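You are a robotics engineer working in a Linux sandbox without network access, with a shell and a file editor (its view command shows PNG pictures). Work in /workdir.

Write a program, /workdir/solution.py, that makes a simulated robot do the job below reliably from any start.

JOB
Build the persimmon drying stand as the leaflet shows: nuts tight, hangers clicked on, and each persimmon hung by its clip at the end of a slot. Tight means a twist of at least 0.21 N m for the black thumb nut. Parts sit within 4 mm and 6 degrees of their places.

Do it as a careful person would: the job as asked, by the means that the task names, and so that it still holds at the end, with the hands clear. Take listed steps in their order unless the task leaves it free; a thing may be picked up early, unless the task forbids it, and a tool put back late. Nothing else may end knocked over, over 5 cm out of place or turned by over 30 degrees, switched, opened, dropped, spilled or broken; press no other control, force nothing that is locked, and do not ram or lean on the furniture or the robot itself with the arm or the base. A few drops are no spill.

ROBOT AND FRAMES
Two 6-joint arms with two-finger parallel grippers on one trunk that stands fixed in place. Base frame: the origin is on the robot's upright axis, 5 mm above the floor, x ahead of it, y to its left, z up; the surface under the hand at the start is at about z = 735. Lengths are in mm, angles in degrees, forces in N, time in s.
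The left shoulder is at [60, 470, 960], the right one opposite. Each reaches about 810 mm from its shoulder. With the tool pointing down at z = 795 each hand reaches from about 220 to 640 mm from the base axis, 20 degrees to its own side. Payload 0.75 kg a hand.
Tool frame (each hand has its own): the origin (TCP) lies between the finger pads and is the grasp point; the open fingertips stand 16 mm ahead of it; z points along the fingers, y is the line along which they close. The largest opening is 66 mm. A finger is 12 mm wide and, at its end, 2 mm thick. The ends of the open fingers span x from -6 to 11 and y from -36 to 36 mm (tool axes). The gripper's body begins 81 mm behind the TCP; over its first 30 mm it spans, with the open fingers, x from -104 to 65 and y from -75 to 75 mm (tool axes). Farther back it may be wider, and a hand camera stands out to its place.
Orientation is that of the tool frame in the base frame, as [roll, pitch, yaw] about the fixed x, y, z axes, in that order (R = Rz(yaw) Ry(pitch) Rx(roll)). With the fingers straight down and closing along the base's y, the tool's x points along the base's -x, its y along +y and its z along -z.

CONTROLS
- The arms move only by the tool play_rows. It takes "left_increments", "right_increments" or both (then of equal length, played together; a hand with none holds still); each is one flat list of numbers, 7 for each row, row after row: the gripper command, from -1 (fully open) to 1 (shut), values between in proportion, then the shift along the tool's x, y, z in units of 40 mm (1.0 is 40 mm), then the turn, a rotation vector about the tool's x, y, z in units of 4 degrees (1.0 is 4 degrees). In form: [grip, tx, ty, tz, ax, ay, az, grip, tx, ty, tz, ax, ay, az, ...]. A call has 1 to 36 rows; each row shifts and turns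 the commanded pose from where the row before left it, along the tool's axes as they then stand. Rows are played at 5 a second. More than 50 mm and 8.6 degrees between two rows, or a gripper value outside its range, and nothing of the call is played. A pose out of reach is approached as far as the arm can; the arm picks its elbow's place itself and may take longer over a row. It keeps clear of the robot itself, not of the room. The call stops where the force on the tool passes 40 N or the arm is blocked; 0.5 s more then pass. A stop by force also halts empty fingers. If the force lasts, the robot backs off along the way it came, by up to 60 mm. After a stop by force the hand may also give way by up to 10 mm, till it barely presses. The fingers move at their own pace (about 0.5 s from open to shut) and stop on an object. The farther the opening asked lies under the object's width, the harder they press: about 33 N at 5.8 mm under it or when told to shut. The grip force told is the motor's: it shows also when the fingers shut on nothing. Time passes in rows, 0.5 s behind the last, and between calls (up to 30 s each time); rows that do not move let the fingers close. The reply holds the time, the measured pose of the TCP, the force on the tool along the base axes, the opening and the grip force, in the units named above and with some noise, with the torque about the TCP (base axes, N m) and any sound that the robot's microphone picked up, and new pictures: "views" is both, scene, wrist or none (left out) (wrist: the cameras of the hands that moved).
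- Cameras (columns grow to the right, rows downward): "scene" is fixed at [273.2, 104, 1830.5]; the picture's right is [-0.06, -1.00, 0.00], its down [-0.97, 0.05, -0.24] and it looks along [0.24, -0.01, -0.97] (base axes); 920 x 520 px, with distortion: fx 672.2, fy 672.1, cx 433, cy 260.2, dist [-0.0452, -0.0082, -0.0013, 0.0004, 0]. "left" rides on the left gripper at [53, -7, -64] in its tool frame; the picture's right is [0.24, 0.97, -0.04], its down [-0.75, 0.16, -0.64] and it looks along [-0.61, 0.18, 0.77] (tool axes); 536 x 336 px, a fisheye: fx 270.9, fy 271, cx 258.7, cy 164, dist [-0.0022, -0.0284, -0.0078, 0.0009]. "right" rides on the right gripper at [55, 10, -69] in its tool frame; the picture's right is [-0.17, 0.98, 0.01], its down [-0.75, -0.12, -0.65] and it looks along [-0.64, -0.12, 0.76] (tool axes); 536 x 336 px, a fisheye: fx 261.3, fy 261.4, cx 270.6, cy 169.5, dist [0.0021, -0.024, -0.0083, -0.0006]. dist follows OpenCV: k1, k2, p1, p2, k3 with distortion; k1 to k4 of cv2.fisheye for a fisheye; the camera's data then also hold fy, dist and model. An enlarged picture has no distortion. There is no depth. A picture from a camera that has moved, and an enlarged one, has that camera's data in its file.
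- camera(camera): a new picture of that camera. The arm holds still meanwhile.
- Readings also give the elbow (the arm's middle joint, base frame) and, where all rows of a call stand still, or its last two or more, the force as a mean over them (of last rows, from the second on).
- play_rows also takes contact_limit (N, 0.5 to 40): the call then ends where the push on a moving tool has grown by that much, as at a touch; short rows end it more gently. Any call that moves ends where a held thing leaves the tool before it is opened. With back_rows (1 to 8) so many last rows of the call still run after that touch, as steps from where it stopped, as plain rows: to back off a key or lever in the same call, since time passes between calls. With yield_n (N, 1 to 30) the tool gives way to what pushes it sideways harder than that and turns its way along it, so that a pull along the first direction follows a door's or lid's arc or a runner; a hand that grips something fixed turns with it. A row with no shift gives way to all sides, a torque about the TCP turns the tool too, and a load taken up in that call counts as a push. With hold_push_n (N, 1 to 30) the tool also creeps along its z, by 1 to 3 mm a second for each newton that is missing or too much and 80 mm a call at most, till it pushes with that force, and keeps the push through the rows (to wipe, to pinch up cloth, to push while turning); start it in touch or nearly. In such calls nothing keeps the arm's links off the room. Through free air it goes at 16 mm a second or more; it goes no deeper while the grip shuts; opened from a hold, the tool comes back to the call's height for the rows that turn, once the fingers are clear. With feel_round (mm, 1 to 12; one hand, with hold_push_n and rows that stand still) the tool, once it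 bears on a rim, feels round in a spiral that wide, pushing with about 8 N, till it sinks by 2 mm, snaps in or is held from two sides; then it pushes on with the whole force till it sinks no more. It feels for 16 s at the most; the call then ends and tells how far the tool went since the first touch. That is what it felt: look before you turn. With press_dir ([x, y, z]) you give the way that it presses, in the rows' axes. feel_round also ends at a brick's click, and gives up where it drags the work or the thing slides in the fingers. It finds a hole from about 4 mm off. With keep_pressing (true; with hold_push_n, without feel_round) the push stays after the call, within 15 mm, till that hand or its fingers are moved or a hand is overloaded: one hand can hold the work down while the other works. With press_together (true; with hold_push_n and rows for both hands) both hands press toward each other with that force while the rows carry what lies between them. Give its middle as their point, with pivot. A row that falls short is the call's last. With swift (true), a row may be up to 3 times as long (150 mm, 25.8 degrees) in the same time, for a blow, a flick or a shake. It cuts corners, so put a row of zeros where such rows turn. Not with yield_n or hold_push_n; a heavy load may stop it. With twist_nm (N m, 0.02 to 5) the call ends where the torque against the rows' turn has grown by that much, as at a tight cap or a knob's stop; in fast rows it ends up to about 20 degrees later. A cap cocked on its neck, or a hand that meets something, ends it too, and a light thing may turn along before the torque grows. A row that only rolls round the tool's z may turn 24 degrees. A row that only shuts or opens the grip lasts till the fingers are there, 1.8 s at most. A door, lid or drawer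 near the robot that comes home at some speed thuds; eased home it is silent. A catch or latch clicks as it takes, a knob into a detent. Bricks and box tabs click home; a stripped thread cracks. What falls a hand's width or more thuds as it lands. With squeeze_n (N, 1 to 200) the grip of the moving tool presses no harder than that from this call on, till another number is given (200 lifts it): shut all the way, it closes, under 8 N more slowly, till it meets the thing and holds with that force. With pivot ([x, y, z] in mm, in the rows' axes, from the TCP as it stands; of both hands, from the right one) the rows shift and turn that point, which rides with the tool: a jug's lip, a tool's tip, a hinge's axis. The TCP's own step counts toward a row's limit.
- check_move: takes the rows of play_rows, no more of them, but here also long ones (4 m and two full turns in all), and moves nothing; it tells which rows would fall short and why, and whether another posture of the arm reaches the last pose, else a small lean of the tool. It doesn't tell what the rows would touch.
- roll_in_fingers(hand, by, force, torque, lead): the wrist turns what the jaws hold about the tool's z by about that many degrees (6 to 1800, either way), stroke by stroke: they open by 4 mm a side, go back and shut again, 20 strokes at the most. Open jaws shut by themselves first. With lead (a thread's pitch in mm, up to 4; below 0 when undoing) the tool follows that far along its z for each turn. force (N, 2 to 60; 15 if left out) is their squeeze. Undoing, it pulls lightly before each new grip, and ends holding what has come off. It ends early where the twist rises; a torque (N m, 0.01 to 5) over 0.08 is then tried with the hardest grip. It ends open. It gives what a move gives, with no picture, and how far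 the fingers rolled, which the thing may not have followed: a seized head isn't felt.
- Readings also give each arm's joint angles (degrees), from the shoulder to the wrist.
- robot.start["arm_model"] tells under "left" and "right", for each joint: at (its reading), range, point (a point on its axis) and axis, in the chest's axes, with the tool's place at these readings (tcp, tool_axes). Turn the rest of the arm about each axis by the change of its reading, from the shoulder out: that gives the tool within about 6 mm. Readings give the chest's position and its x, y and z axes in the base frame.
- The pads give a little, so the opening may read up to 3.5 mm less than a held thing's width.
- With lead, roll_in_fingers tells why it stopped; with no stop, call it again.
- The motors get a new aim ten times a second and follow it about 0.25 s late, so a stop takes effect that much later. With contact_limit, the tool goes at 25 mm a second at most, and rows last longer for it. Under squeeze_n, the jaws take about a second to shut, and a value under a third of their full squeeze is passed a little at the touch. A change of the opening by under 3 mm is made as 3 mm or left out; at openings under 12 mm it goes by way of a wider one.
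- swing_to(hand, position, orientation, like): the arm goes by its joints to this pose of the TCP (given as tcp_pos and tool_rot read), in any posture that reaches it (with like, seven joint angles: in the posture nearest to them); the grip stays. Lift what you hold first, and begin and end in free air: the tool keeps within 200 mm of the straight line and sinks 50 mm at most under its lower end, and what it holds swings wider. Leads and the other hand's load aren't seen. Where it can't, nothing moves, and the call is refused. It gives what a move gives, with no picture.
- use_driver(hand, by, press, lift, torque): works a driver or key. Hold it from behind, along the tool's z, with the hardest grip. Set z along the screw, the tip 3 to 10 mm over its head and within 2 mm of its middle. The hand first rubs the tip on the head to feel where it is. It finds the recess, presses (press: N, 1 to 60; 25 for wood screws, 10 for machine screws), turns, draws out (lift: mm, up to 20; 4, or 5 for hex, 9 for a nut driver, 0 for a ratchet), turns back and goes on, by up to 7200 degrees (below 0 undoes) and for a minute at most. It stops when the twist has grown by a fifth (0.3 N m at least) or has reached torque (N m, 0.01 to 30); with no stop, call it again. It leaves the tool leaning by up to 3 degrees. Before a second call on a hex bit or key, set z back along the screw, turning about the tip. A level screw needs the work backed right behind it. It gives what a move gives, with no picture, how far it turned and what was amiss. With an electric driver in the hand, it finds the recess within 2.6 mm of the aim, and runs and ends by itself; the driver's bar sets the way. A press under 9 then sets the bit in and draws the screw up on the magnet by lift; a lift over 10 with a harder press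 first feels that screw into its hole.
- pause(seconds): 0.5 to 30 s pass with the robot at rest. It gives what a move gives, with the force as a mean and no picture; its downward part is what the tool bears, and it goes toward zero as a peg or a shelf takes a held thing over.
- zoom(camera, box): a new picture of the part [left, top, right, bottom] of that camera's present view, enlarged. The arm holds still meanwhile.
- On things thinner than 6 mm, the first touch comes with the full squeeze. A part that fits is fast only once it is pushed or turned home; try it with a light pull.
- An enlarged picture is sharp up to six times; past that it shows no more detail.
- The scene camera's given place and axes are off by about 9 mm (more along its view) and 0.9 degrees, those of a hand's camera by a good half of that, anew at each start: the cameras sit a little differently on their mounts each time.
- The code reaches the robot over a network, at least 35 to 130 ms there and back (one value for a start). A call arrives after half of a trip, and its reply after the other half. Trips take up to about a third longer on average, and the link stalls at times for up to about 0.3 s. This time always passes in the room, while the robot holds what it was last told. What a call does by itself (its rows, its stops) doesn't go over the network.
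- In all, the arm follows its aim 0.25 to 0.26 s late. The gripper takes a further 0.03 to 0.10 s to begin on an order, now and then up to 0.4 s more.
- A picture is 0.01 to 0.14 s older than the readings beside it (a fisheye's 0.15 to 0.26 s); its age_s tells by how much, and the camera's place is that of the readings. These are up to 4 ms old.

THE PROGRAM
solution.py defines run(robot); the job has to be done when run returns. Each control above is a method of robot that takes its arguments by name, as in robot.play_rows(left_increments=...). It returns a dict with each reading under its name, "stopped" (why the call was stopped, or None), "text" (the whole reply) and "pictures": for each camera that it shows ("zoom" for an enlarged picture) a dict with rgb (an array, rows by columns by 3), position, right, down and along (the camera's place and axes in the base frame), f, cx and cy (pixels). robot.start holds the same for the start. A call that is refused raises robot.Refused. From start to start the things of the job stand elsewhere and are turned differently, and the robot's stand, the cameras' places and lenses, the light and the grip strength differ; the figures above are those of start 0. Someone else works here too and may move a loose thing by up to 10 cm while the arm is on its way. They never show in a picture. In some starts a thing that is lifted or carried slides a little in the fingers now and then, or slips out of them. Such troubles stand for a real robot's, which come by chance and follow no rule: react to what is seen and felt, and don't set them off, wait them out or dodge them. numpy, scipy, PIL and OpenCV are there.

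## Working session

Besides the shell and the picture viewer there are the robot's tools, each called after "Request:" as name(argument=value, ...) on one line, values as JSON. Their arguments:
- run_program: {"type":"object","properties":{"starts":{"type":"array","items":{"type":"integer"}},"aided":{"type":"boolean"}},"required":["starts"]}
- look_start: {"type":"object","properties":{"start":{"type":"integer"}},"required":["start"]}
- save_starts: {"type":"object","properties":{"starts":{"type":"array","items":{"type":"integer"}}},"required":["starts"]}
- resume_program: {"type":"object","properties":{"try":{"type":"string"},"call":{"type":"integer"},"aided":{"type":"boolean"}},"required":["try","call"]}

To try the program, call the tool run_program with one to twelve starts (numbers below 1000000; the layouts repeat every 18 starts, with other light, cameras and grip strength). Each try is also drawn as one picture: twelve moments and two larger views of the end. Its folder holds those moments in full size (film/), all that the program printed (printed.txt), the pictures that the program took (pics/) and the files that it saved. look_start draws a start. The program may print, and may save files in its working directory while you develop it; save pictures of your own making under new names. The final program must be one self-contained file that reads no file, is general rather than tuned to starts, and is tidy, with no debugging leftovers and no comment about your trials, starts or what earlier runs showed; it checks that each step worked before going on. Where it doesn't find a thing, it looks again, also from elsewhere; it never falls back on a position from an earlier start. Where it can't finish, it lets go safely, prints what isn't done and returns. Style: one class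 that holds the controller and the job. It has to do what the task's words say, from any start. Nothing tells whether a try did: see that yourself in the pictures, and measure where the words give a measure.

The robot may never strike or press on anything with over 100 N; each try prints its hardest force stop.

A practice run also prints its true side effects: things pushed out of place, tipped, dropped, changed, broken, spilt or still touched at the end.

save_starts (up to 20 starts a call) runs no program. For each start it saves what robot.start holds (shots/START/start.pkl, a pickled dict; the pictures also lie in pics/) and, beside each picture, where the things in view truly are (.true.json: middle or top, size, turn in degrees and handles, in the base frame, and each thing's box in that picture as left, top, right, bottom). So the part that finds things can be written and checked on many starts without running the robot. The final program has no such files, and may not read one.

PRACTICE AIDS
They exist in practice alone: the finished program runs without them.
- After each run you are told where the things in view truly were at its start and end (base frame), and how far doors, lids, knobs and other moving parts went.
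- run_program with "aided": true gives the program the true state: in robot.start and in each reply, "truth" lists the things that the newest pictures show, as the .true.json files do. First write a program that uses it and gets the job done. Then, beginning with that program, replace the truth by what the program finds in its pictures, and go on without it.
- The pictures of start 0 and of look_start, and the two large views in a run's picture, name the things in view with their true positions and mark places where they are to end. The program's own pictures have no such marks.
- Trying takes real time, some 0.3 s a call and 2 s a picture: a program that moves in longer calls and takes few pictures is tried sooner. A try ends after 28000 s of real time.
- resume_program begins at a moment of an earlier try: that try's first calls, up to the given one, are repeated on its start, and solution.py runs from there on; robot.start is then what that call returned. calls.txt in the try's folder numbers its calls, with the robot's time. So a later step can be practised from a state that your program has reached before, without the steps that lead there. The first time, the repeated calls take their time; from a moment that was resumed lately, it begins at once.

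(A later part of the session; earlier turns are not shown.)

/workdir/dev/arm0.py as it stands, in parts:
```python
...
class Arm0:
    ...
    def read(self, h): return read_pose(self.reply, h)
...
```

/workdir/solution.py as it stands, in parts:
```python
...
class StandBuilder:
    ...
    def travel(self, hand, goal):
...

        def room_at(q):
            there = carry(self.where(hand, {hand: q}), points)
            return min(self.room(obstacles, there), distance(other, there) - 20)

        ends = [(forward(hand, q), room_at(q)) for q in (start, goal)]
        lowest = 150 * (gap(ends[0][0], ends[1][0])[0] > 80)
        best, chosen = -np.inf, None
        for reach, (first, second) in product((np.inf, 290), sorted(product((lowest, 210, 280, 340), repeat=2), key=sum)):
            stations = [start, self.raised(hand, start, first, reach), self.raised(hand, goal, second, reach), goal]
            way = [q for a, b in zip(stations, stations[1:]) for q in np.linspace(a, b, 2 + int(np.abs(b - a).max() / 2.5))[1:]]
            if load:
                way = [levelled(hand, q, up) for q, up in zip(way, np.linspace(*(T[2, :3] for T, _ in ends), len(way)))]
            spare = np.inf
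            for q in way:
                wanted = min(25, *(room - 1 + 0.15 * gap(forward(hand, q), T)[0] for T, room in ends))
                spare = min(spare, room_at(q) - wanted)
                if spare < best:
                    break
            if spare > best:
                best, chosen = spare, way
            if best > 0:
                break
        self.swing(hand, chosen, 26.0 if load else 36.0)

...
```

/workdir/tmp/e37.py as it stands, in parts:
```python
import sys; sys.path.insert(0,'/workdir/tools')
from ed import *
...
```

```bash
cd /workdir && cat src/80_job.py src/85_steps.py src/90_run.py
```

```text
    # ---- the steps of the job

    def seat(self, name, x=0.0, y=0.0, z=0.0, yaw=0.0):
        """The pose at a point of a part's nominal shape."""
        return self.where(name) @ flat_pose(*self.scale * np.array([x, y, z]), yaw)

    def place(self, kind, index=0, end=0):
        """Where the leaflet wants the part of a step."""
        if kind == 'post':
            return self.seat('sole', index * SPAN, 0, SOLE_TOP)
        if kind == 'beam':
            right, left = (self.point(self.fitted['post', side], STUD_TOP * UP) for side in (-1, 1))
            return flat_pose(*(left + right) / 2 - self.scale * STUD * UP, heading_of(left - right))
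        if kind == 'nut':
            return self.seat(self.fitted['post', index], z=POST_TOP + BEAM_TOP)
        if kind == 'hanger':
            return self.seat('beam', index * PITCH, 0, NOTCH_FLOOR - PLATE_LOW, 90)
        return self.seat(self.fitted['hanger', index], end * (SLOT_END + STEM), 0, PLATE_TOP - PERCH)

    def confirm(self, step, name):
        """Counts a step as done if its part is seen to sit in its place."""
        key = pose(KEYS[step[0]][0])
        shift, angle = gap(self.where(name) @ key, self.nearest(name, self.place(*step)) @ key)
        angle = tilt_of(self.where(name)) if step[0] == 'persimmon' else angle
        if shift > 2.8 or angle > 5:
            raise RuntimeError(f'the {name} is {shift:.1f} mm and {angle:.0f} degrees off its place')
        self.fitted[step] = name

    def face(self, name, yaw):
        """Of the two ways round that look alike, takes a part to lie the one nearer to this yaw."""
        if abs(wrap(yaw_of(self.where(name)) - yaw)) > 90:
            self.put(name, self.parent[name], self.local[name] @ flat_pose(0, 0, 0, 180), 0.5 * ON_TABLE + 0.1)

    def towing_way(self):
        """Poses of the sole on its way to where both arms reach it, clear of the block that holds the posts."""
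        start, block, ways = self.where('sole'), self.bodies(self.known('block')), []
        for y, bend in product((0, 15, 30), (1, 1.5, 2.2)):
            end = self.where('table') @ flat_pose(HOME[0], y, 0, 90)
            shares = [(1 - (1 - t)**bend, t**bend) for t in np.linspace(0, 1, 41)]
            way = [shifted(blend(start, end, a), (b - a) * (end[1, 3] - start[1, 3]) * Y) for a, b in shares]
            ways.append((min(distance(block, carry(self.sized(T), SKINS['sole']), 20) for T in way[2:]), -len(ways), way))
        return max(ways)[2]

    def towing_poses(self, hand, way):
        """Poses of a hand that keeps to its own half of the sole, its shut fingers in the socket, while the sole goes a way."""
        options, hull = [], hull_of(0)
        for roll, skew, extra in product(range(-90, 91, 30), range(-45, 46, 15), (-6, 0, 8, 16)):
            poses = []
            for T in way:
                mouth = carry(self.sized(T), (SIDE[hand] * SPAN, 0, SOLE_TOP))
                out = mouth - SHOULDER[hand]
                lean = np.interp(np.linalg.norm(out[:2]), (520, 670, 760), (extra, 31 + extra, 60))
                axes = tool_axes(heading_of(out) + skew, lean) @ turn(roll * UP)
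                poses.append(pose(mouth, axes) @ pose((-2.5, 0, 12 * np.cos(RAD * lean) - TIP)))
            room = min(distance(self.bodies(['sole']), carry(poses[0], PALM_SKIN)) - 5,
                       *(self.room(self.obstacles(['sole']), carry(poses[0], hull - back * UP)) for back in (0, 35, 75)),
                       *(self.room(self.obstacles(['sole', 'beam']), carry(T, hull)) for T in poses[4::4]),
                       *((SIDE[hand] * carry(inverse(way[i]) @ poses[i], hull)[:, 0]).min() for i in (0, -1)))
            cost = strain(self.angles(hand, np.array(poses))).max() + abs(roll) / 90 + abs(skew) / 40 + extra / 8
            cost += 3 * ramp(180 - tilt_of(poses[0]), 38, 52) + max(12 - room, 0)**2 / 25 + 0.5 * self.dislike(poses[0])
            options.append((cost, len(options), np.array(poses)))
        return min(options)[2]

    def clear_way(self, way):
        """Sets aside what lies in the sole's way. The beam rides on the sole, aslant between the sockets."""
        left, right = (np.linalg.norm(self.point('sole', (side * SPAN, 0, 0)) - SHOULDER[hand]) for hand, side in SIDE.items())
        side = 1 if left < right else -1
        berth = (20 * side, 40, SOLE_TOP, 40 * side)
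        swept = [carry(self.sized(T), np.vstack([SKINS['sole'], carry(flat_pose(*berth), SKINS['beam'])])) for T in way]
        course = KDTree(np.vstack(swept[2:])[:, :2])
        for name in self.known()[::-1]:
            room = course.query(self.point(name, some_of(SKINS[kind_of(name)], 200))[:, :2], distance_upper_bound=14)[0].min()
            if self.parent[name] != 'table' or kind_of(name) in ('sole', 'block', 'post') or room > 14:
                continue
            if name == 'beam':
                self.lay_on_sole(name, berth)
            else:
                self.set_down(name, [self.spots(name, 0, swept)])

    def haul(self, poses):
        """Leads both hands through poses against the sole's drag, pressing a hand down that rises, as long as they stay in."""
        paths = {hand: self.lead(hand, self.angles(hand, poses[hand]))[1:] for hand in SIDE}
        pulls = {hand: DRAG * unit(np.gradient(poses[hand][:, :3, 3] * (X + Y), axis=0)) for hand in SIDE}
        press = {hand: 2 + 7 * ramp(tilt_of(poses[hand][0]), 165, 145) for hand in SIDE}
        top = self.point('sole', SOLE_TOP * UP)[2]
        for i in range(0, len(paths['left']), 2):
            aims = {hand: path[i] + give(hand, path[i], pulls[hand][i] - press[hand] * UP) for hand, path in paths.items()}
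            self.play({hand: np.linspace(self.aim[hand], aims[hand], 6)[1:] for hand in SIDE})
            for hand in SIDE:
                rise, spare = -self.miss(hand, poses[hand][i], PAD)[2], 23 - np.linalg.norm(self.reply[hand + '_force'])
                press[hand] = np.clip(press[hand] + min(0.45 * (rise - 1.5), 0.8 * spare), 0, 14)
                if carry(self.where(hand), FINGERTIP)[2] > top:
                    return

    def tow(self):
        """Draws the sole toward the robot with a hand in each socket."""
        self.clear_way(self.towing_way())
        for hand in SIDE:
            self.set_jaws(hand, 0)
            self.travel(hand, self.angles(hand, self.towing_poses(hand, self.towing_way())[0] @ pose(-75 * UP)))
        self.doubt('sole', 1.5 * ON_TABLE)
        if len(self.look(['sole', 'beam'], [*SIDE, 'scene'])) < 2:
            raise RuntimeError('the sole or the beam is not where it was')
        way = self.towing_way()
        poses = {hand: self.towing_poses(hand, way) for hand in SIDE}
        for hand in SIDE:
            self.glide(hand, poses[hand][0] @ pose(-16 * UP))
            self.settle(hand, poses[hand][0] @ pose(-14 * UP), tolerance=1.5)
            self.glide(hand, poses[hand][0], 6.0)
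        self.haul(poses)
        left, right = (carry(self.where(hand), FINGERTIP) for hand in SIDE)
        self.put('sole', 'table', flat_pose(*(left + right)[:2] / 2, 0, heading_of(left - right)), [8, 6, 0.2, 0.1, 0.1, 3])
        self.play({hand: [self.joints[hand]] * 2 for hand in SIDE})
        for hand in SIDE:
            self.glide(hand, shifted(self.where(hand), 70 * UP))
        if self.parent['beam'] == 'sole':
            slide = BEAM_SLIDE * (way[0] - self.where('sole'))[:3, 3]
            self.put('beam', 'sole', inverse(self.where('sole')) @ shifted(self.where('beam'), slide), [6, 9, 0.3, 0.1, 0.1, 3])
        if len(self.look(['sole', 'beam'], [*SIDE, 'scene'])) < 2 or np.less(gap(self.where('sole'), way[0]), (10, 4)).all():
            raise RuntimeError('the sole or the beam did not follow the fingers')

    def lay_out(self):
        """A nut has to be turned from straight above, which an arm can only do near by: brings sole and nuts there."""
        self.face('sole', 90)
        for _ in range(PATIENCE):
            if np.less(gap(self.where('sole'), self.towing_way()[-1]), (30, 6)).all():
                break
            self.tow()
        posts = [(SHAPES['post'], self.sized(self.place('post', side))) for side in (-1, 1)]
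        if distance(posts, self.point('beam', SKINS['beam'])) < 7:
            self.lay_on_sole('beam', (0, 60, SOLE_TOP))
        nuts = []
        for side in (-1, 1):
            goal = self.seat('sole', side * SPAN, 0, STAND_TOP)
            nuts.append(self.within_reach('nut', goal, 30 * UP, nuts)[0])
        self.fitted['sole',] = 'sole'

    def line_up(self, hand, step, heights, bearer, *others):
        """Brings the held part to heights over its place by sight of it, of a part that is to bear it and of others.

        Gives the hand's pose with the part in place.
        """
        name, keys, seen = self.load(hand), KEYS[step[0]], []
        self.doubt('sole', ON_TABLE)
        self.check_load(hand, *others, bearer)
        self.glide(hand, shifted(self.tool_for(hand, self.place(*step)), (heights[0] + 7) * UP))
        for height in heights:
            self.doubt(name, 0.3 * IN_HAND)
            for key in self.point(name, keys):
                seen += self.look([name, *others, bearer], [hand, OTHER[hand]], [key, key - 20 * UP], 25)
            if name not in seen or bearer not in seen:
                raise RuntimeError(f'the {name} or its place is not to be seen')
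            T = self.tool_for(hand, self.place(*step))
            self.creep(hand, shifted(T, height * UP), carry(self.sized(self.local[name]), keys))
        return T

    def set_post(self, side):
        step, depth = ('post', side), self.scale * TENON
        name, hand = self.fetch(step, (depth + 20) * UP)
        self.watch(OTHER[hand], carry(self.place(*step), list(product((-11, 11), (-11, 11), [0]))), 60.0, slant=60.0)
        if self.push(hand, self.line_up(hand, step, [depth + 1.5], 'sole'), 21, wiggle=2.5, least=12) > 3:
            raise RuntimeError(f'the {name} does not go into its socket')
        self.release(hand, 'sole', 'sole')
        self.confirm(step, name)

    def mount_beam(self):
        step, depth = ('beam',), self.scale * STUD
        name, hand = self.fetch(step, (depth + 22) * UP)
        near, far = (self.fitted['post', side * SIDE[hand]] for side in (1, -1))
        self.watch(OTHER[hand], self.point(far, STUD_TOP * UP))
        T = self.line_up(hand, step, [depth + 5, depth + 1.5], far, 'sole', near)
        if self.push(hand, T, 18, wiggle=2.0, least=9) > 3:
            raise RuntimeError('the beam does not go over the studs')
        self.release(hand, 'sole', 'sole', near, far)
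        self.face(name, 90)
        self.confirm(step, name)

    def nut_height(self, side, name):
        """Looks how far a nut stands over the beam."""
        post = self.fitted['post', side]
        self.doubt(name, [0.2, 0.2, 1, 0.3, 0.3, 3])
        self.doubt('sole', ON_TABLE)
        if name not in self.look([name, post, 'beam'], SIDE, self.point(name, (0, 0, 0)), 30):
            raise RuntimeError(f'the {name} is not on its stud')
        return (inverse(self.seat('beam', z=BEAM_TOP)) @ self.where(name))[2, 3]

    def start_nut(self, side):
        step, depth, post = ('nut', side), self.scale * (STUD - BEAM_TOP), self.fitted['post', side]
        name, hand = self.fetch(step, (depth + 20) * UP)
        self.roll(hand, -36 * ((self.joints[hand][5] + STROKE / 2) // 36))
        self.watch(OTHER[hand], self.point(post, STUD_TOP * UP), 85.0)
        T = self.line_up(hand, step, [depth + 1.5], 'beam', post)
        if not self.is_proper('nut', inverse(self.local[name])):
            raise RuntimeError(f'the {name} is askew in the fingers')
        self.push(hand, shifted(T, (depth - 3) * UP), 3)
        press = give(hand, self.joints[hand], -4 * UP)
        self.play({hand: [self.aim[hand] + press]})
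        before = self.nut_height(side, name)
        self.roll(hand, STROKE / 2 - self.joints[hand][5], 8.0)
        self.play({hand: [self.aim[hand] - 1.5 * press]})
        with suppress(RuntimeError):
            if before - self.nut_height(side, name) > 0.4:
                self.put(name, post, inverse(self.where(post)) @ self.where(name), 0.5)
                self.fitted[step] = name
                return
        self.roll(hand, -STROKE - 4, 8.0)
        raise RuntimeError(f'the {name} was not seen to catch the thread, and has been turned back')

    def tighten_nut(self, side):
        name, hand = self.fitted['nut', side], 'left' if side > 0 else 'right'
        tools = [tool for tool, _, cost in zip(*self.ways('nut')) if not cost and self.is_proper('nut', tool)]
        for _ in range(12):
            self.set_jaws(hand, 45)
            T = min((self.where(name) @ tool for tool in tools), key=lambda T: (self.angles(hand, T)[5] + 166) % 360)
            grip = inverse(self.where(name)) @ T
            if gap(self.where(hand), T)[0] > 10:
                self.travel(hand, self.angles(hand, T @ BACK_OFF))
                self.watch(OTHER[hand], self.point(name, (0, 0, 0)), 85.0)
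                self.glide(hand, T)
            self.roll(hand, self.angles(hand, T)[5] - self.joints[hand][5], 23.0)
            self.roll(hand, 0)
            free = 360 / LEAD * (self.nut_height(side, name) - 1.5)
            self.settle(hand, self.where(name) @ grip, [(0, -15, PAD[2]), (0, 15, PAD[2])], 0.9)
            self.set_jaws(hand, 0)
            held = inverse(self.where(hand)) @ self.where(name)
            twist = self.roll(hand, np.clip(free, 0, STROKE / 2 - self.joints[hand][5]))
            while twist < TIGHT and self.joints[hand][5] < STROKE / 2 - 8:
                twist = self.roll(hand, np.clip((TIGHT + 0.05 - twist) / 0.03, 2, 12))
                if twist >= TIGHT:
                    twist = np.mean([twist, self.roll(hand, 0), self.roll(hand, 0)])
            self.local[name] = self.local[name] @ flat_pose(0, 0, 0, yaw_of(inverse(self.where(name)) @ self.where(hand) @ held))
            if twist >= TIGHT:
                self.let_go(hand, self.opening(hand))
                if self.nut_height(side, name) > 1.5:
                    raise RuntimeError(f'the {name} has jammed')
                self.fitted['twist', side] = name
                return
        raise RuntimeError(f'the {name} does not get tight')

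    def click_hanger(self, notch):
        step, depth = ('hanger', notch), self.scale * (PLATE_LOW + BEAM_TOP - NOTCH_FLOOR)
        name, hand = self.fetch(step, (depth + 20) * UP)
        self.watch(OTHER[hand], carry(self.place(*step), PLATE_LOW * UP))
        self.push(hand, self.line_up(hand, step, [depth], 'beam'), 27, wiggle=3.5, least=27, deepest=6)
        if not self.clicked:
            raise RuntimeError(f'the {name} has not clicked')
        self.release(hand, 'beam', 'beam')
        self.face(name, 0)
        self.confirm(step, name)

    def hang_persimmon(self, notch, end):
        step, hanger = ('persimmon', notch, end), self.fitted['hanger', notch]
        out = end * self.where(hanger)[:3, 0]
        entry = self.scale * (68 * out + 28 * UP)
        name, (hand, grip, width, _) = self.within_reach('persimmon', self.place(*step), entry)
        if self.load(hand) != name and gap(self.where(name), self.place(*step))[0] < 25:
            self.grasp(name, hand, grip, width)
            stations = [(-1.8, -0.3)]
        else:
            name, hand = self.fetch(step, entry)
            stations = [(40, 3.2), (24, 3.2), (6, 2.2), (-0.8, -0.3)]
        self.way_out[hand] = 45 * out
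        self.watch(OTHER[hand], self.point(hanger, [(end * x, 0, PLATE_TOP) for x in (SLOT_END, HANGER_END)]), 90.0)
        for way, height in stations:
            self.doubt('sole', 0.5 * ON_TABLE)
            self.doubt(name, IN_HAND)
            focus = np.vstack([self.point(name, SKINS['persimmon']), self.point(hanger, (0, 0, PLATE_TOP))])
            if len(self.look([name, hanger], SIDE, focus, 15)) < 2 and way > 30:
                raise RuntimeError(f'the {name} or its slot is not to be seen')
            T = shifted(self.tool_for(hand, self.place(*step)), way * out + height * UP)
            if way > 30:
                self.glide(hand, T)
            else:
                self.creep(hand, T, carry(self.sized(self.local[name]), KEYS['persimmon']), out, 1.5)
        self.release(hand, hanger, hanger)
        self.confirm(step, name)

    def inspect(self):
        """Looks at each persimmon once more; one that has left its place counts as not hung."""
        for step in (step for step in STEPS if step[0] == 'persimmon'):
            name, hand = self.fitted[step], 'left' if step[1] >= 0 else 'right'
            self.park(OTHER[hand])
            self.watch(hand, self.point(name, [(0, 0, 25), (0, 0, HEAD_TOP)]), 90.0)
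            self.doubt('sole', ON_TABLE)
            self.doubt(name, [2, 0.3, 0.3, 1, 1, 1])
            del self.fitted[step]
            if name not in self.look([name, self.parent[name]], [hand, 'scene'], margin=25):
                self.forget(name)
                raise RuntimeError(f'the {name} no longer hangs in its slot')
            self.confirm(step, name)
        self.fitted['inspection',] = None

    def withdraw(self, hand):
        """Takes a hand out of the work, with the loose part that it may hold."""
        self.anchor(hand)
        name, gripping = self.load(hand), self.jaws[hand] > 0.99 and self.opening(hand) > 6
        if name and not gripping:
            self.forget(name)
        if gripping and not name:
            self.set_jaws(hand, self.opening(hand) + GAPE)
        way, self.way_out[hand] = self.way_out[hand], 60 * UP
        if self.where(hand)[2, 3] < TABLE_HEIGHT + 230:
            self.glide(hand, shifted(self.where(hand), way if self.load(hand) else 60 * UP), 8.0)

    def put_aside(self, name):
        self.set_down(name, [self.spots(name, roll) for roll in {0, *RESTS[kind_of(name)]}])

    def recover(self):
        """Gets the hands clear and the parts known again. A part that a hand cannot get right is set down."""
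        self.fumbles += 1
        for hand in SIDE:
            self.withdraw(hand)
        for hand in SIDE:
            if self.load(hand) and (not self.find_load(hand) or self.fumbles > 3):
                self.put_aside(self.load(hand))
        self.refresh()

    def attempt(self, action, *arguments):
        """Tells if an action went through, and prints why if it didn't."""
        try:
            action(*arguments)
        except (RuntimeError, LookupError, ValueError, cv2.error, self.robot.Refused) as trouble:
            print(f'{action.__name__}: {trouble}')
            return False
        return True

    def pending(self):
        return [step for step in STEPS if step not in self.fitted]

    def build(self):
        """Takes the steps in their order, and leaves the hands empty and clear."""
        actions = dict(survey=self.survey, sole=self.lay_out, post=self.set_post, beam=self.mount_beam,
                       nut=self.start_nut, twist=self.tighten_nut, hanger=self.click_hanger,
                       persimmon=self.hang_persimmon, inspection=self.inspect)
        failures = []
        while self.pending() and failures.count(step := self.pending()[0]) < PATIENCE:
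            self.setbacks, self.whim = failures.count(step), tool_axes(self.random.uniform(0, 360), self.random.uniform(-40, 40))
            if not self.attempt(actions[step[0]], *step[1:]):
                failures.append(step)
                while not self.attempt(self.recover) and failures.count(step) < PATIENCE:
                    failures.append(step)
        for hand in SIDE:
            if self.load(hand):
                self.attempt(self.put_aside, self.load(hand))
            self.attempt(self.park, hand)
        for step in self.pending():
            print('Not done:', *step)


def run(robot):
    StandBuilder(robot).build()
```

```bash
cd /workdir && cat src/40_state.py
```

```text
# -------------------------------------------------------------------------------------------------- the job

COUNT = {'sole': 1, 'beam': 1, 'persimmon': 6, 'post': 2, 'block': 1, 'hanger': 3, 'nut': 2}
# The turn about its upright axis after which a part looks the same.
PERIOD = {'sole': 180, 'beam': 180, 'persimmon': 15, 'post': 90, 'block': 180, 'hanger': 180, 'nut': 36}
# How far a part that has fallen may have rolled about its x axis.
ROLLS = {'beam': (90, 180), 'persimmon': (30, 68, 90, 115), 'post': (90,), 'hanger': (90, 114, 180), 'nut': (90, 180)}
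# The rolls at which a part stays as it is set down.
RESTS = {'beam': (0, 90, 180), 'persimmon': (0, 90), 'post': (90,), 'hanger': (0, 90, 114, 180), 'nut': (0, 90, 180)}
STEPS = [('survey',), ('sole',), ('post', -1), ('post', 1), ('beam',),
         ('nut', -1), ('twist', -1), ('nut', 1), ('twist', 1), ('hanger', -1), ('hanger', 0), ('hanger', 1),
         *(('persimmon', notch, end) for end in (1, -1) for notch in (-1, 0, 1)), ('inspection',)]
PATIENCE = 10  # how often one step may fail
TABLE_HEIGHT = 738.0
WORK_AREA = np.array([[195.0, -570.0], [830.0, 570.0]])
FENCE = np.array([(x, y, 0) for x in range(205, 706, 10) for y in range(-600, 601, 10) if x in (205, 705) or abs(y) == 600])
SCENE_DOUBT = [10, 10, 12, 0.9, 0.9, 0.9]
ON_TABLE = np.array([1, 1, 0.02, 0.01, 0.01, 1])
IN_HAND = np.array([0.7, 0.2, 0.7, 0.5, 1.2, 0.5])
SLIP = np.array([4, 0.3, 4, 1.5, 10, 1.5])
JOLT = np.array([7, 7, 0.1, 0.05, 0.05, 4])
HOME = np.array([350.0, 0.0])
DRAG = 9.0  # the pull of each hand with which the sole slides
BEAM_SLIDE = 0.14  # the share of the sole's way by which the beam that rides on it stays behind
STOPOVER = 4.0  # the cost of setting a part down on its way
MAKESHIFT, LAST_RESORT = 5.0, 25.0  # the costs of grips that only serve to bring a part nearer
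# Where parts may be pinched: the point, the line along which the fingers close, the width, and a cost.
GRIPS = {
    'post': [((0, 0, z), axis, 26, cost) for z, cost in ((55, 0), (72, 0.2), (88, 0.5)) for axis in (X, Y)],
    'beam': [((0, 0, 11), Y, 28, 0)],
    'nut': [((0, 0, z), turn(a * UP) @ X, 28.5, cost)
            for z, cost in ((8.5, 0), (11.5, 1), (6, MAKESHIFT)) for a in range(0, 180, 36)],
    'hanger': [((0, 0, 26.5), X, 26, 0), ((0, 0, 26.5), Y, 16, 0), ((0, 0, 7), X, 36, MAKESHIFT)]
    + [((0, y, 28.5), X, 26, MAKESHIFT) for y in (-5, 0, 5)] + [((x, 0, 15), Y, 28, MAKESHIFT) for x in (-52, -32, 32, 52)],
    'persimmon': [((0, 0, z), turn(a * UP) @ X, width, cost) for a in range(0, 180, 15)
                  for z, width, cost in ((73, 15, 0), (25, 54, LAST_RESORT))],
}
# The points of each part that have to meet what bears it.
KEYS = {'post': [(0, 0, -TENON)], 'beam': [(-SPAN, 0, 0), (SPAN, 0, 0)], 'nut': [(0, 0, 0)],
        'hanger': [(0, -14, 0), (0, 14, 0)], 'persimmon': [(0, 0, HEAD_LOW - 6)]}
PAD = np.array([3.0, 0.0, 12.0])  # the point of the tool with which the fingers pinch
FINGERTIP = np.array([3.0, 0.0, TIP])
CLIP_SQUEEZE, FRUIT_SQUEEZE = 7.0, 4.0
STROKE, LEAD = 324.0, 1.3  # the wrist's turn from grip to grip, and a nut's way for each full turn
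TIGHT = 0.37  # N m as read, with the wrist's friction and a margin in it
GAPE = 16.0  # how much wider than a part the fingers open
PLUMB_REACH = 578.0  # how far from its shoulder an arm grips exactly with the fingers straight down
LIFT = 38 * UP
# Views from above all things for the left hand, mirrored for the right: x, y, height, heading, lean, bank.
SURVEY = [(400, 170, 240, -35, 25, 0), (430, 340, 250, -10, 0, 0), (350, 330, 250, 0, 35, 0),
          (370, 20, 230, 0, 15, -28), (400, 200, 240, 55, 0, 0), (440, 260, 230, -30, -25, 0),
          (520, 250, 240, -85, 10, 20), (500, 330, 240, -150, -5, 0)]


def kind_of(name):
    return name.split()[0]


def table_hue(picture):
    """The table's hue as a camera renders it."""
    points = carry(inverse(camera_pose(picture)), list(product(range(230, 681, 15), range(-520, 521, 15), [TABLE_HEIGHT])))
    colours = colours_at(picture, project(picture, points[in_view(picture, points)])[None], 2)[0]
    return np.median(hue_of(colours[colours.max(1) > 0.4 * np.percentile(colours.max(1), 80)]), axis=1)


def twins(kind):
    """The turns after which a part looks the same."""
    return np.array([flat_pose(0, 0, 0, yaw) for yaw in range(0, 360, PERIOD[kind])])


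@lru_cache
def grips(kind, scale):
    """All ways to hold a part: poses of the tool in its frame, widths and costs."""
    out = []
    for (point, axis, width, cost), sign, lean in product(GRIPS[kind], (-1, 1), range(0, 360, 5)):
        across = sign * axis
        along = -turn(lean * across) @ UP
        R = np.column_stack([np.cross(across, along), across, along])
        tool = pose(scale * np.array(point) - R @ (PAD * UP if kind == 'nut' else PAD), R)
        if distance([(SHAPES[kind], pose(rotation=scale * np.eye(3)))], carry(tool, hull_of(scale * width + 4)), 1) > 0:
            out.append((tool, scale * width, cost))
    return [np.array(column) for column in zip(*out)]


class StandBuilder:
    """Controller and job. A step that does not work out raises RuntimeError, and is tried again from a fresh look."""

    def __init__(self, robot):
        self.robot, self.reply = robot, robot.start
        self.lenses = robot.start['pictures']
        self.hues = {camera: table_hue(picture) for camera, picture in self.lenses.items()}
        self.random = np.random.default_rng(0)
        self.joints = {hand: backward(hand, read_pose(robot.start, hand)) for hand in SIDE}
        self.aim = dict(self.joints)
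        self.slack = {hand: SLACK.copy() for hand in SIDE}
        self.sense = {hand: np.zeros(6, int) for hand in SIDE}  # 1 for the joints that last turned forward
        self.jaws = {hand: -1.0 for hand in SIDE}
        self.bias = {hand: np.zeros(6) for hand in SIDE}
        self.last_view = {hand: forward(hand, self.joints[hand]) for hand in SIDE}
        self.scale = 1.0
        self.way_out = {hand: 60 * UP for hand in SIDE}
        self.fitted = {}  # the steps that are done, each with its part
        self.last_seen = {}
        self.fumbles = 0  # how often things have gone wrong since the last grasp
        self.setbacks, self.whim = 0, np.eye(3)  # how often the present step has failed, and the orientation now liked
        self.gape = GAPE  # less while a part is hemmed in
        self.clicked = False
        self.parts = [kind if n == 1 else f'{kind} {i + 1}' for kind, n in COUNT.items() for i in range(n)]
        frames = ['table', 'scene camera', *self.parts]
        frames += [hand + piece for hand in SIDE for piece in ('', ' shoulder', ' camera', ' joints')]
        self.slot = {name: slice(6 * i + 1, 6 * i + 7) for i, name in enumerate(frames)}
        self.covariance = 1e-6 * np.eye(6 * len(frames) + 1)
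        self.corrections = np.zeros(len(self.covariance))
        self.parent, self.local = {}, {}
        self.put('table', None, flat_pose(0, 0, TABLE_HEIGHT))
        self.put('scene camera', None, camera_pose(self.lenses['scene']))
        for hand in SIDE:
            self.put(hand + ' shoulder', None, pose(SHOULDER[hand]))
            self.put(hand + ' camera', hand, inverse(read_pose(robot.start, hand)) @ camera_pose(self.lenses[hand]))
        self.doubt_everything()

    # ---- what is known: a tree of frames, each with six entries in the filter's state; entry 0 is the kit's scale

    def put(self, name, parent, local, spread=0.0):
        """Sets a frame anew, at a pose in its parent."""
        self.parent[name], self.local[name] = parent, local
        self.covariance[self.slot[name]] = self.covariance[:, self.slot[name]] = 0
        self.doubt(name, np.maximum(spread, 1e-3))

    def doubt(self, name, spread):
        """A frame may have shifted and turned by about that much, in its parent's axes; a held part turns at the pads."""
        T = self.local.get(name, np.eye(4))
        effect = np.kron(np.eye(2), T[:3, :3].T)
        if name in self.parts and self.parent[name] in SIDE:
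            effect[:3, 3:] = RAD * np.cross(carry(inverse(T), PAD), T[:3, :3]).T
        self.covariance[self.slot[name], self.slot[name]] += effect @ np.diag(np.ones(6) * spread)**2 @ effect.T

    def doubt_everything(self):
        """Keeps all estimates, but trusts them no more than at the outset; the parts may be off all together."""
        self.covariance = 1e-6 * np.eye(len(self.covariance))
        self.covariance[0, 0] = 0.05**2
        self.doubt('table', [0, 0, 8, 0.05, 0.05, 0])
        self.doubt('scene camera', SCENE_DOUBT)
        for hand in SIDE:
            self.put(hand, hand + ' shoulder', np.eye(4))
            self.doubt(hand + ' shoulder', [5, 4, 3, 0.5, 0.5, 0])
            self.doubt(hand + ' joints', [0.9, 0.6, 0.8, 2.5, 2.5, 3])
            self.doubt(hand + ' camera', [5, 5, 5, 0.5, 0.5, 0.5])
        together = np.zeros((len(self.covariance), 2))
        for name in self.known():
            self.doubt(name, 9 * ON_TABLE + (kind_of(name) == 'post'))
            together[self.slot[name]][:3] = 30 * self.local[name][:2, :3].T
        self.covariance += together @ together.T

    def forget(self, name):
        self.last_seen[name] = self.where(name)
        del self.parent[name]

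    def known(self, kind=None):
        return [name for name in self.parts if self.root(name) in self.parent and kind in (None, kind_of(name))]

    def root(self, name):
        """The part that lies on the table or in a hand and bears this one."""
        return self.root(self.parent[name]) if self.parent.get(name) in self.parts else name

    def remember(self):
        return dict(self.parent), dict(self.local), dict(self.bias), self.scale, self.corrections, self.covariance.copy()

    def recall(self, memory):
        self.parent, self.local, self.bias = (dict(table) for table in memory[:3])
        self.scale, self.corrections, self.covariance = memory[3], memory[4], memory[5].copy()

    def correct(self, change):
        self.scale += change[0]
        self.corrections = self.corrections + change
        for name in self.local:
            step = change[self.slot[name]]
            self.local[name] = self.local[name] @ pose(step[:3], turn(step[3:]))
        for hand in SIDE:
            self.bias[hand] = self.bias[hand] + change[self.slot[hand + ' joints']]

    def drift(self, joints):
        """What the joints' biases don't explain of a hand's place changes as the hand moves."""
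        for hand in SIDE:
            now = forward(hand, joints[hand])
            shift, angle = gap(now, self.last_view[hand])
            kept = np.exp(-shift / 200 - angle / 60)
            self.last_view[hand], self.local[hand] = now, blend(np.eye(4), self.local[hand], kept)
            self.covariance[self.slot[hand]] *= kept
            self.covariance[:, self.slot[hand]] *= kept
            self.doubt(hand, np.sqrt(1 - kept**2) * np.repeat([0.6, 0.15], 3) + np.repeat([0.06, 0.04], 3))

    def where(self, name, joints=None):
        if name in SIDE:
            return self.mounting(name) @ forward(name, (joints or self.joints)[name] + self.bias[name]) @ self.local[name]
        if name not in self.parent:
            raise RuntimeError(f'the {name} has not been found')
        return self.where(self.parent[name], joints) @ self.local[name] if self.parent[name] else self.local[name]

    def mounting(self, hand):
        return self.local[hand + ' shoulder'] @ pose(-SHOULDER[hand])

    def angles(self, hand, T):
        """The joint readings at which a hand truly has this pose."""
        return backward(hand, inverse(self.mounting(hand)) @ T @ inverse(self.local[hand])) - self.bias[hand]

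    def twists(self, name, joints):
        """How a frame moves for each entry of the state: shift at the base's origin, and turn in radians."""
        out = self.twists(self.parent[name], joints) if self.parent[name] else np.zeros((6, len(self.covariance)))
        if name in SIDE:
            _, points, axes = chain(name, joints[name] + self.bias[name])
            out[:, self.slot[name + ' joints']] = RAD * np.vstack([np.cross(points, axes).T, axes.T])
        T = self.where(name, joints)
        R = T[:3, :3]
        out[:, self.slot[name]] = np.block([[R, RAD * np.cross(T[:3, 3], R.T).T], [0 * R, RAD * R]])
        return out

    def sized(self, T):
        return pose(T[:3, 3], self.scale * T[:3, :3])

    def point(self, name, nominal):
        """Where points of a part's nominal shape are."""
        return carry(self.sized(self.where(name)), nominal)

    def bodies(self, names, moment=None):
        """The solids of parts and hands with their placements, now or at the moment of a picture."""
        out = []
        for name in names:
            T = self.where(name, moment and moment['joints'])
            if name in SIDE:
                opening = moment['openings'][name] if moment else self.opening(name)
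                out += [(FINGERS[s], T @ pose(s * opening / 2 * Y)) for s in FINGERS]
            else:
                out.append((SHAPES[kind_of(name)], self.sized(T)))
        return out

    def limbs(self, hand, joints):
        """The solids of an upper arm and a forearm."""
        _, points, axes = chain(hand, joints[hand] + self.bias[hand])
        return [(LIMB, self.mounting(hand) @ pose(point, np.column_stack([axes[1], np.cross(along, axes[1]), along])))
                for point, along in zip(points[1:3], unit(points[2:4] - points[1:3]))]

    def scenery(self, picture):
        """All that may hide something in a picture, in its camera's frame."""
        joints, bodies = picture['joints'], [*self.bodies([*self.known(), *SIDE], picture), PLINTH]
        for hand in SIDE:
            bodies.append((PALM if picture['camera'] == hand + ' camera' else PALM + BRACKET, self.where(hand, joints)))
            bodies += self.limbs(hand, joints)
        view = self.view(picture)
        return [(solids, view @ T) for solids, T in bodies]
```

```bash
cd /workdir && cat dev/wrap_plain.py | head -120; ls runs | tail -20; cat tools/tr
```

```text
import sys; sys.path.insert(0,'/workdir/dev')
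from drive import *
def steps(B): B.max_troubles=20; B.build()
def run(robot): session(robot,steps)
062_start288
062_start289
062_start290
062_start291
063_start1000
063_start1001
063_start1002
063_start1003
063_start1004
063_start1005
063_start1006
063_start1007
064_start1000
064_start1006
064_start292
064_start293
064_start294
064_start295
064_start296
064_start297
#!/bin/bash
for r in /workdir/runs/$1_*; do echo "== $(basename $r) $(grep -h TOW $r/log.txt | awk '{printf "%s%.0f ", substr($(NF-3),1,1),$(NF-2)}')"; grep -E "TROUBLE|FOUND|ENDED|CPU|LOAD" $r/log.txt | sed 's/.*\[ *[0-9]* *\([0-9]*\)\] \(TROUBLE\|FOUND\|ENDED\|CPU\|LOAD\)/\1 \2/; s/the arm was stopped: stopped in row [0-9]* //; s/; the commanded.*//; s/TROUBLE //' | cut -c1-130; done
```

```bash
cd /workdir && cat dev/drive.py; grep -h -i "jolt\|slide" runs/06[0124]_*/log.txt | head -40
```

```text
"""Runs steps with checkpoints, for resume_program."""
from dbg import *
import traceback
class Proxy:
    def __init__(s,robot,n=0): s._r=robot; s.n=n; s.start=robot.start; s.Refused=robot.Refused; s.B=None
    def __getattr__(s,k):
        f=getattr(s._r,k)
        def g(**a):
            s.n+=1; r=f(**a)
            if r.get('truth') and k in('zoom','camera'): s.B.truth=r['truth']
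            return r
        return g
def rr(v,n=1): return '['+' '.join(f'{x:.{n}f}' for x in np.ravel(v))+']'
class Drv(Dbg):
    trace=False; clicked=False; limit=3300; stop_after=None; fumbles=0; max_troubles=8
    def guard(s):
        if time.time()-s.t0>s.limit: raise TimeoutError('watchdog')
    def plan(s,name,*a,**k):
        s.guard(); t=time.time(); r=super().plan(name,*a,**k)
        if time.time()-t>15: s.log('plan',name,bool(r),time.time()-t)
        return r
    def fit(s,*a,**k): s.guard(); return super().fit(*a,**k)
    def find_load(s,hand):
        n=s.load(hand); b=s.local[n]; q=s.quiet; s.quiet=1; r=super().find_load(hand); s.quiet=q; s.log('LOAD',n,r,rr(turn_of(s.local[n]@inverse(b))),'tilt',tilt_of(s.where(n)),*[rr(e) for _,e in s.compare([n])]); return r
    def ck(s,tag):
        pickle.dump({k:v for k,v in s.__dict__.items() if k not in('robot','f','pics','t0')}|dict(n=s.robot.n),open(f'ck_{tag}.pkl','wb')); s.log('CK',tag,s.robot.n)
    def look(s,names,cameras,*a,**k):
        s.keep=True; s.pics=[]; before=s.remember(); r=super().look(names,cameras,*a,**k)
        if s.pics: pickle.dump((before,names,[{k:v for k,v in p.items() if k!='blurred'} for p in s.pics]),open(f"lk_{s.pics[0]['id']:03d}.pkl",'wb'))
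        if s.quiet<2 or len(r)<len(names): s.log('look',*[f"{n} d{rr((s.local[n]-before[1][n])[:3,3])}{gap(s.local[n],before[1][n])[1]:.1f}"+''.join(' e'+rr(e) for _,e in s.compare([n])) for n in r])
        return r
    def play(s,aims,**k):
        super().play(aims,**k)
        for h in aims: open('lags.txt','a').write(' '.join(map(str,[SIDE[h],*s.joints[h].round(2),*(s.aim[h]-s.joints[h]).round(2),*s.reply[h+'_force'],*s.reply[h+'_wrist_torque']]))+'\n')
        if s.trace:
            for h in aims: s.log('   ',h[0],rr(carry(s.where(h),(3,0,TIP))),'lag',rr(s.aim[h]-s.joints[h],2),'F',rr(s.reply[h+'_force'],0),'o',s.opening(h),s.reply.get('sound') or '')
    def settle(s,hand,T,keys=(PAD,),*a,**k):
        n=s.robot.n; m=s.miss(hand,T,keys); super().settle(hand,T,keys,*a,**k); s.log('settle',s.robot.n-n,rr(m),rr(s.miss(hand,T,keys)),gap(T,s.where(hand))[1])
    def creep(s,hand,T,keys,*a,**k):
        n=s.robot.n; super().creep(hand,T,keys,*a,**k); s.log('creep',s.robot.n-n,rr(s.miss(hand,T,keys)),gap(T,s.where(hand))[1])
    def push(s,hand,T,*a,**k):
        n=s.robot.n; t=s.trace; s.trace=s.tracepush; r=super().push(hand,T,*a,**k); s.trace=t; s.log('push',s.robot.n-n,r,rr(s.miss(hand,T,[PAD]))); return r
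    tracepush=False
    def swing(s,hand,stations,*a,**k):
        arm=s.arm(OTHER[hand]); H=hull_of(s.opening(hand)); D=[distance(arm,carry(s.where(hand,{hand:q}),H)) for q in stations]
        if min(D)<25: s.log('NEARARM',hand,round(D[0]),round(min(D)),round(D[-1]),len(D))
        super().swing(hand,stations,*a,**k); e=s.joints[hand]-stations[-1]
        if np.abs(e).max()>.8: s.log('SWING',hand,rr(e),len(stations))
    def raised(s,hand,q,height,reach):
        s.reach=reach; return super().raised(hand,q,height,reach)
    def travel(s,hand,goal):
        t=s.reply['clock']; super().travel(hand,goal)
        if s.reach<1e3: s.log('DRAWN',hand,s.load(hand),round(s.reply['clock']-t))
    def note(s,r):
        super().note(r)
        x={k:v for k,v in r.items() if k not in('text','truth','pictures','clock','stops so far') and not k.startswith(('left','right','chest')) and v}
        if x: s.log('REPLY',x)
    def tow(s):
        try: super().tow()
        finally: s.trace=False
    def lead(s,hand,path):
        if len(path)==41 and s.jaws[hand]>.99 and s.opening(hand)<3 and s.where(hand)[2,3]<790: s.trace=True; s.log('TOW',hand,180-tilt_of(s.where(hand)),'top',s.point('sole',SOLE_TOP*UP)[2])
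        return super().lead(hand,path)
    def nut_height(s,*a):
        q=s.quiet; s.quiet=2; h=super().nut_height(*a); s.quiet=q; print(f'h={h:.2f}',end=' ',file=s.f); return h
    def grasp(s,name,hand,grip,width):
        s.log('GRASP',name,hand,'lean',round(180-tilt_of(grip)),'w',width,rr(s.where(name)[:3,3],0)); super().grasp(name,hand,grip,width)
    def attempt(s,action,*a):
        def act():
            try: action(*a)
            except Exception as t:
                if not isinstance(t,TimeoutError):
                    s.log('TROUBLE',action.__name__,t if isinstance(t,RuntimeError) else traceback.format_exc(limit=-2)); s.ck('trouble%d'%s.robot.n); s.max_troubles-=1
                if s.max_troubles<=0: raise TimeoutError('too many troubles')
                raise
        before=set(s.fitted)
        with __import__('contextlib').redirect_stdout(None): r=super().attempt(act)
        for step in set(s.fitted)-before:
            s.ck('_'.join(map(str,step)))
            if step==s.stop_after: raise TimeoutError('stop')
        return r
    def survey(s):
        s.keep=True; s.pics=[]; q=s.quiet; s.quiet=1; super().survey(); s.quiet=q; s.save('survey.pkl'); s.pics=[]
        E=s.compare(); m=np.median([e for _,e in E if e is not None] or [np.zeros(5)],0)
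        s.log('SURVEY',len(s.known()),round(s.scale,3),rr(m),*[n+(rr(e-m) if e is not None else ' MISSING') for n,e in E if e is None or np.abs(e-m).max()>3.5])
    def confirm(s,step,name):
        P=s.nearest(name,s.place(*step)); s.log('CONFIRM',step,rr(carry(s.where(name),KEYS[step[0]][0])-carry(P,KEYS[step[0]][0])),rr(turn_of(inverse(P)@s.where(name)))); super().confirm(step,name)
    def find(s,name,overview,hands):
        s.log('FIND',name); super().find(name,overview,hands)
        s.log('FOUND',name,*((rr(s.where(name)[:3,3]),tilt_of(s.where(name)),*[rr(e) for _,e in s.compare([name])]) if name in s.parent else ['NOT']))
    def search(s,names,pictures,*a,**k):
        if k.get('fallen'): pickle.dump((s.remember(),names,[{k:v for k,v in p.items() if k!='blurred'} for p in pictures],a),open(f"se_{pictures[0]['id']:03d}.pkl",'wb'))
        q=s.quiet; s.quiet=max(q,1); r=super().search(names,pictures,*a,**k); s.quiet=q; return r
    def refresh(s):
        q=s.quiet; s.quiet=max(q,1); super().refresh(); s.quiet=q; s.log('refreshed')
def session(robot,steps,resume=None):
    P=Proxy(robot)
    if resume:
        d=pickle.load(open('/workdir/runs/%s/ck_%s.pkl'%resume,'rb')); P.n=d.pop('n'); B=Drv.__new__(Drv); B.__dict__.update(d)
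        B.robot=P; B.f=open('log.txt','w'); B.t0=time.time(); B.pics=[]; B.trace=B.tracepush=False; B.stop_after=None; B.limit=3300; B.max_troubles=8; B.__dict__.setdefault('hues',{c:table_hue(p) for c,p in B.lenses.items()}); B.fitted['survey',]=None
    else: B=Drv(P)
    P.B=B
    try: steps(B)
    except TimeoutError as e: B.log('ENDED',e)
    except Exception: B.log(traceback.format_exc(limit=-3))
    B.log('CPU',round(time.process_time()),'MB',__import__('resource').getrusage(0).ru_maxrss//1024); B.ck('end')
```

```bash
cd /workdir && cp -r src src_bak7 && cp solution.py solution_candidate3.py && cat > tmp/e38.py <<'EOF'
import sys; sys.path.insert(0,'/workdir/tools'); from ed import *
rep("""        for reach, (first, second) in product((np.inf, 290), sorted(product((lowest, 210, 280, 340), repeat=2), key=sum)):
""","""        heights = sorted(product((lowest, 210, 280, 340), repeat=2), key=sum)
        for (reach, handicap), (first, second) in product(((np.inf, 0), (290, 6)), heights):
""")
rep("spare = min(spare, room_at(q) - wanted)","spare = min(spare, room_at(q) - wanted - handicap)")
EOF
python3 tmp/e38.py && cat src/*.py > solution.py && python3 -c "import ast;ast.parse(open('solution.py').read())" && awk 'length>130' solution.py | wc -l
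```

```text
0
```

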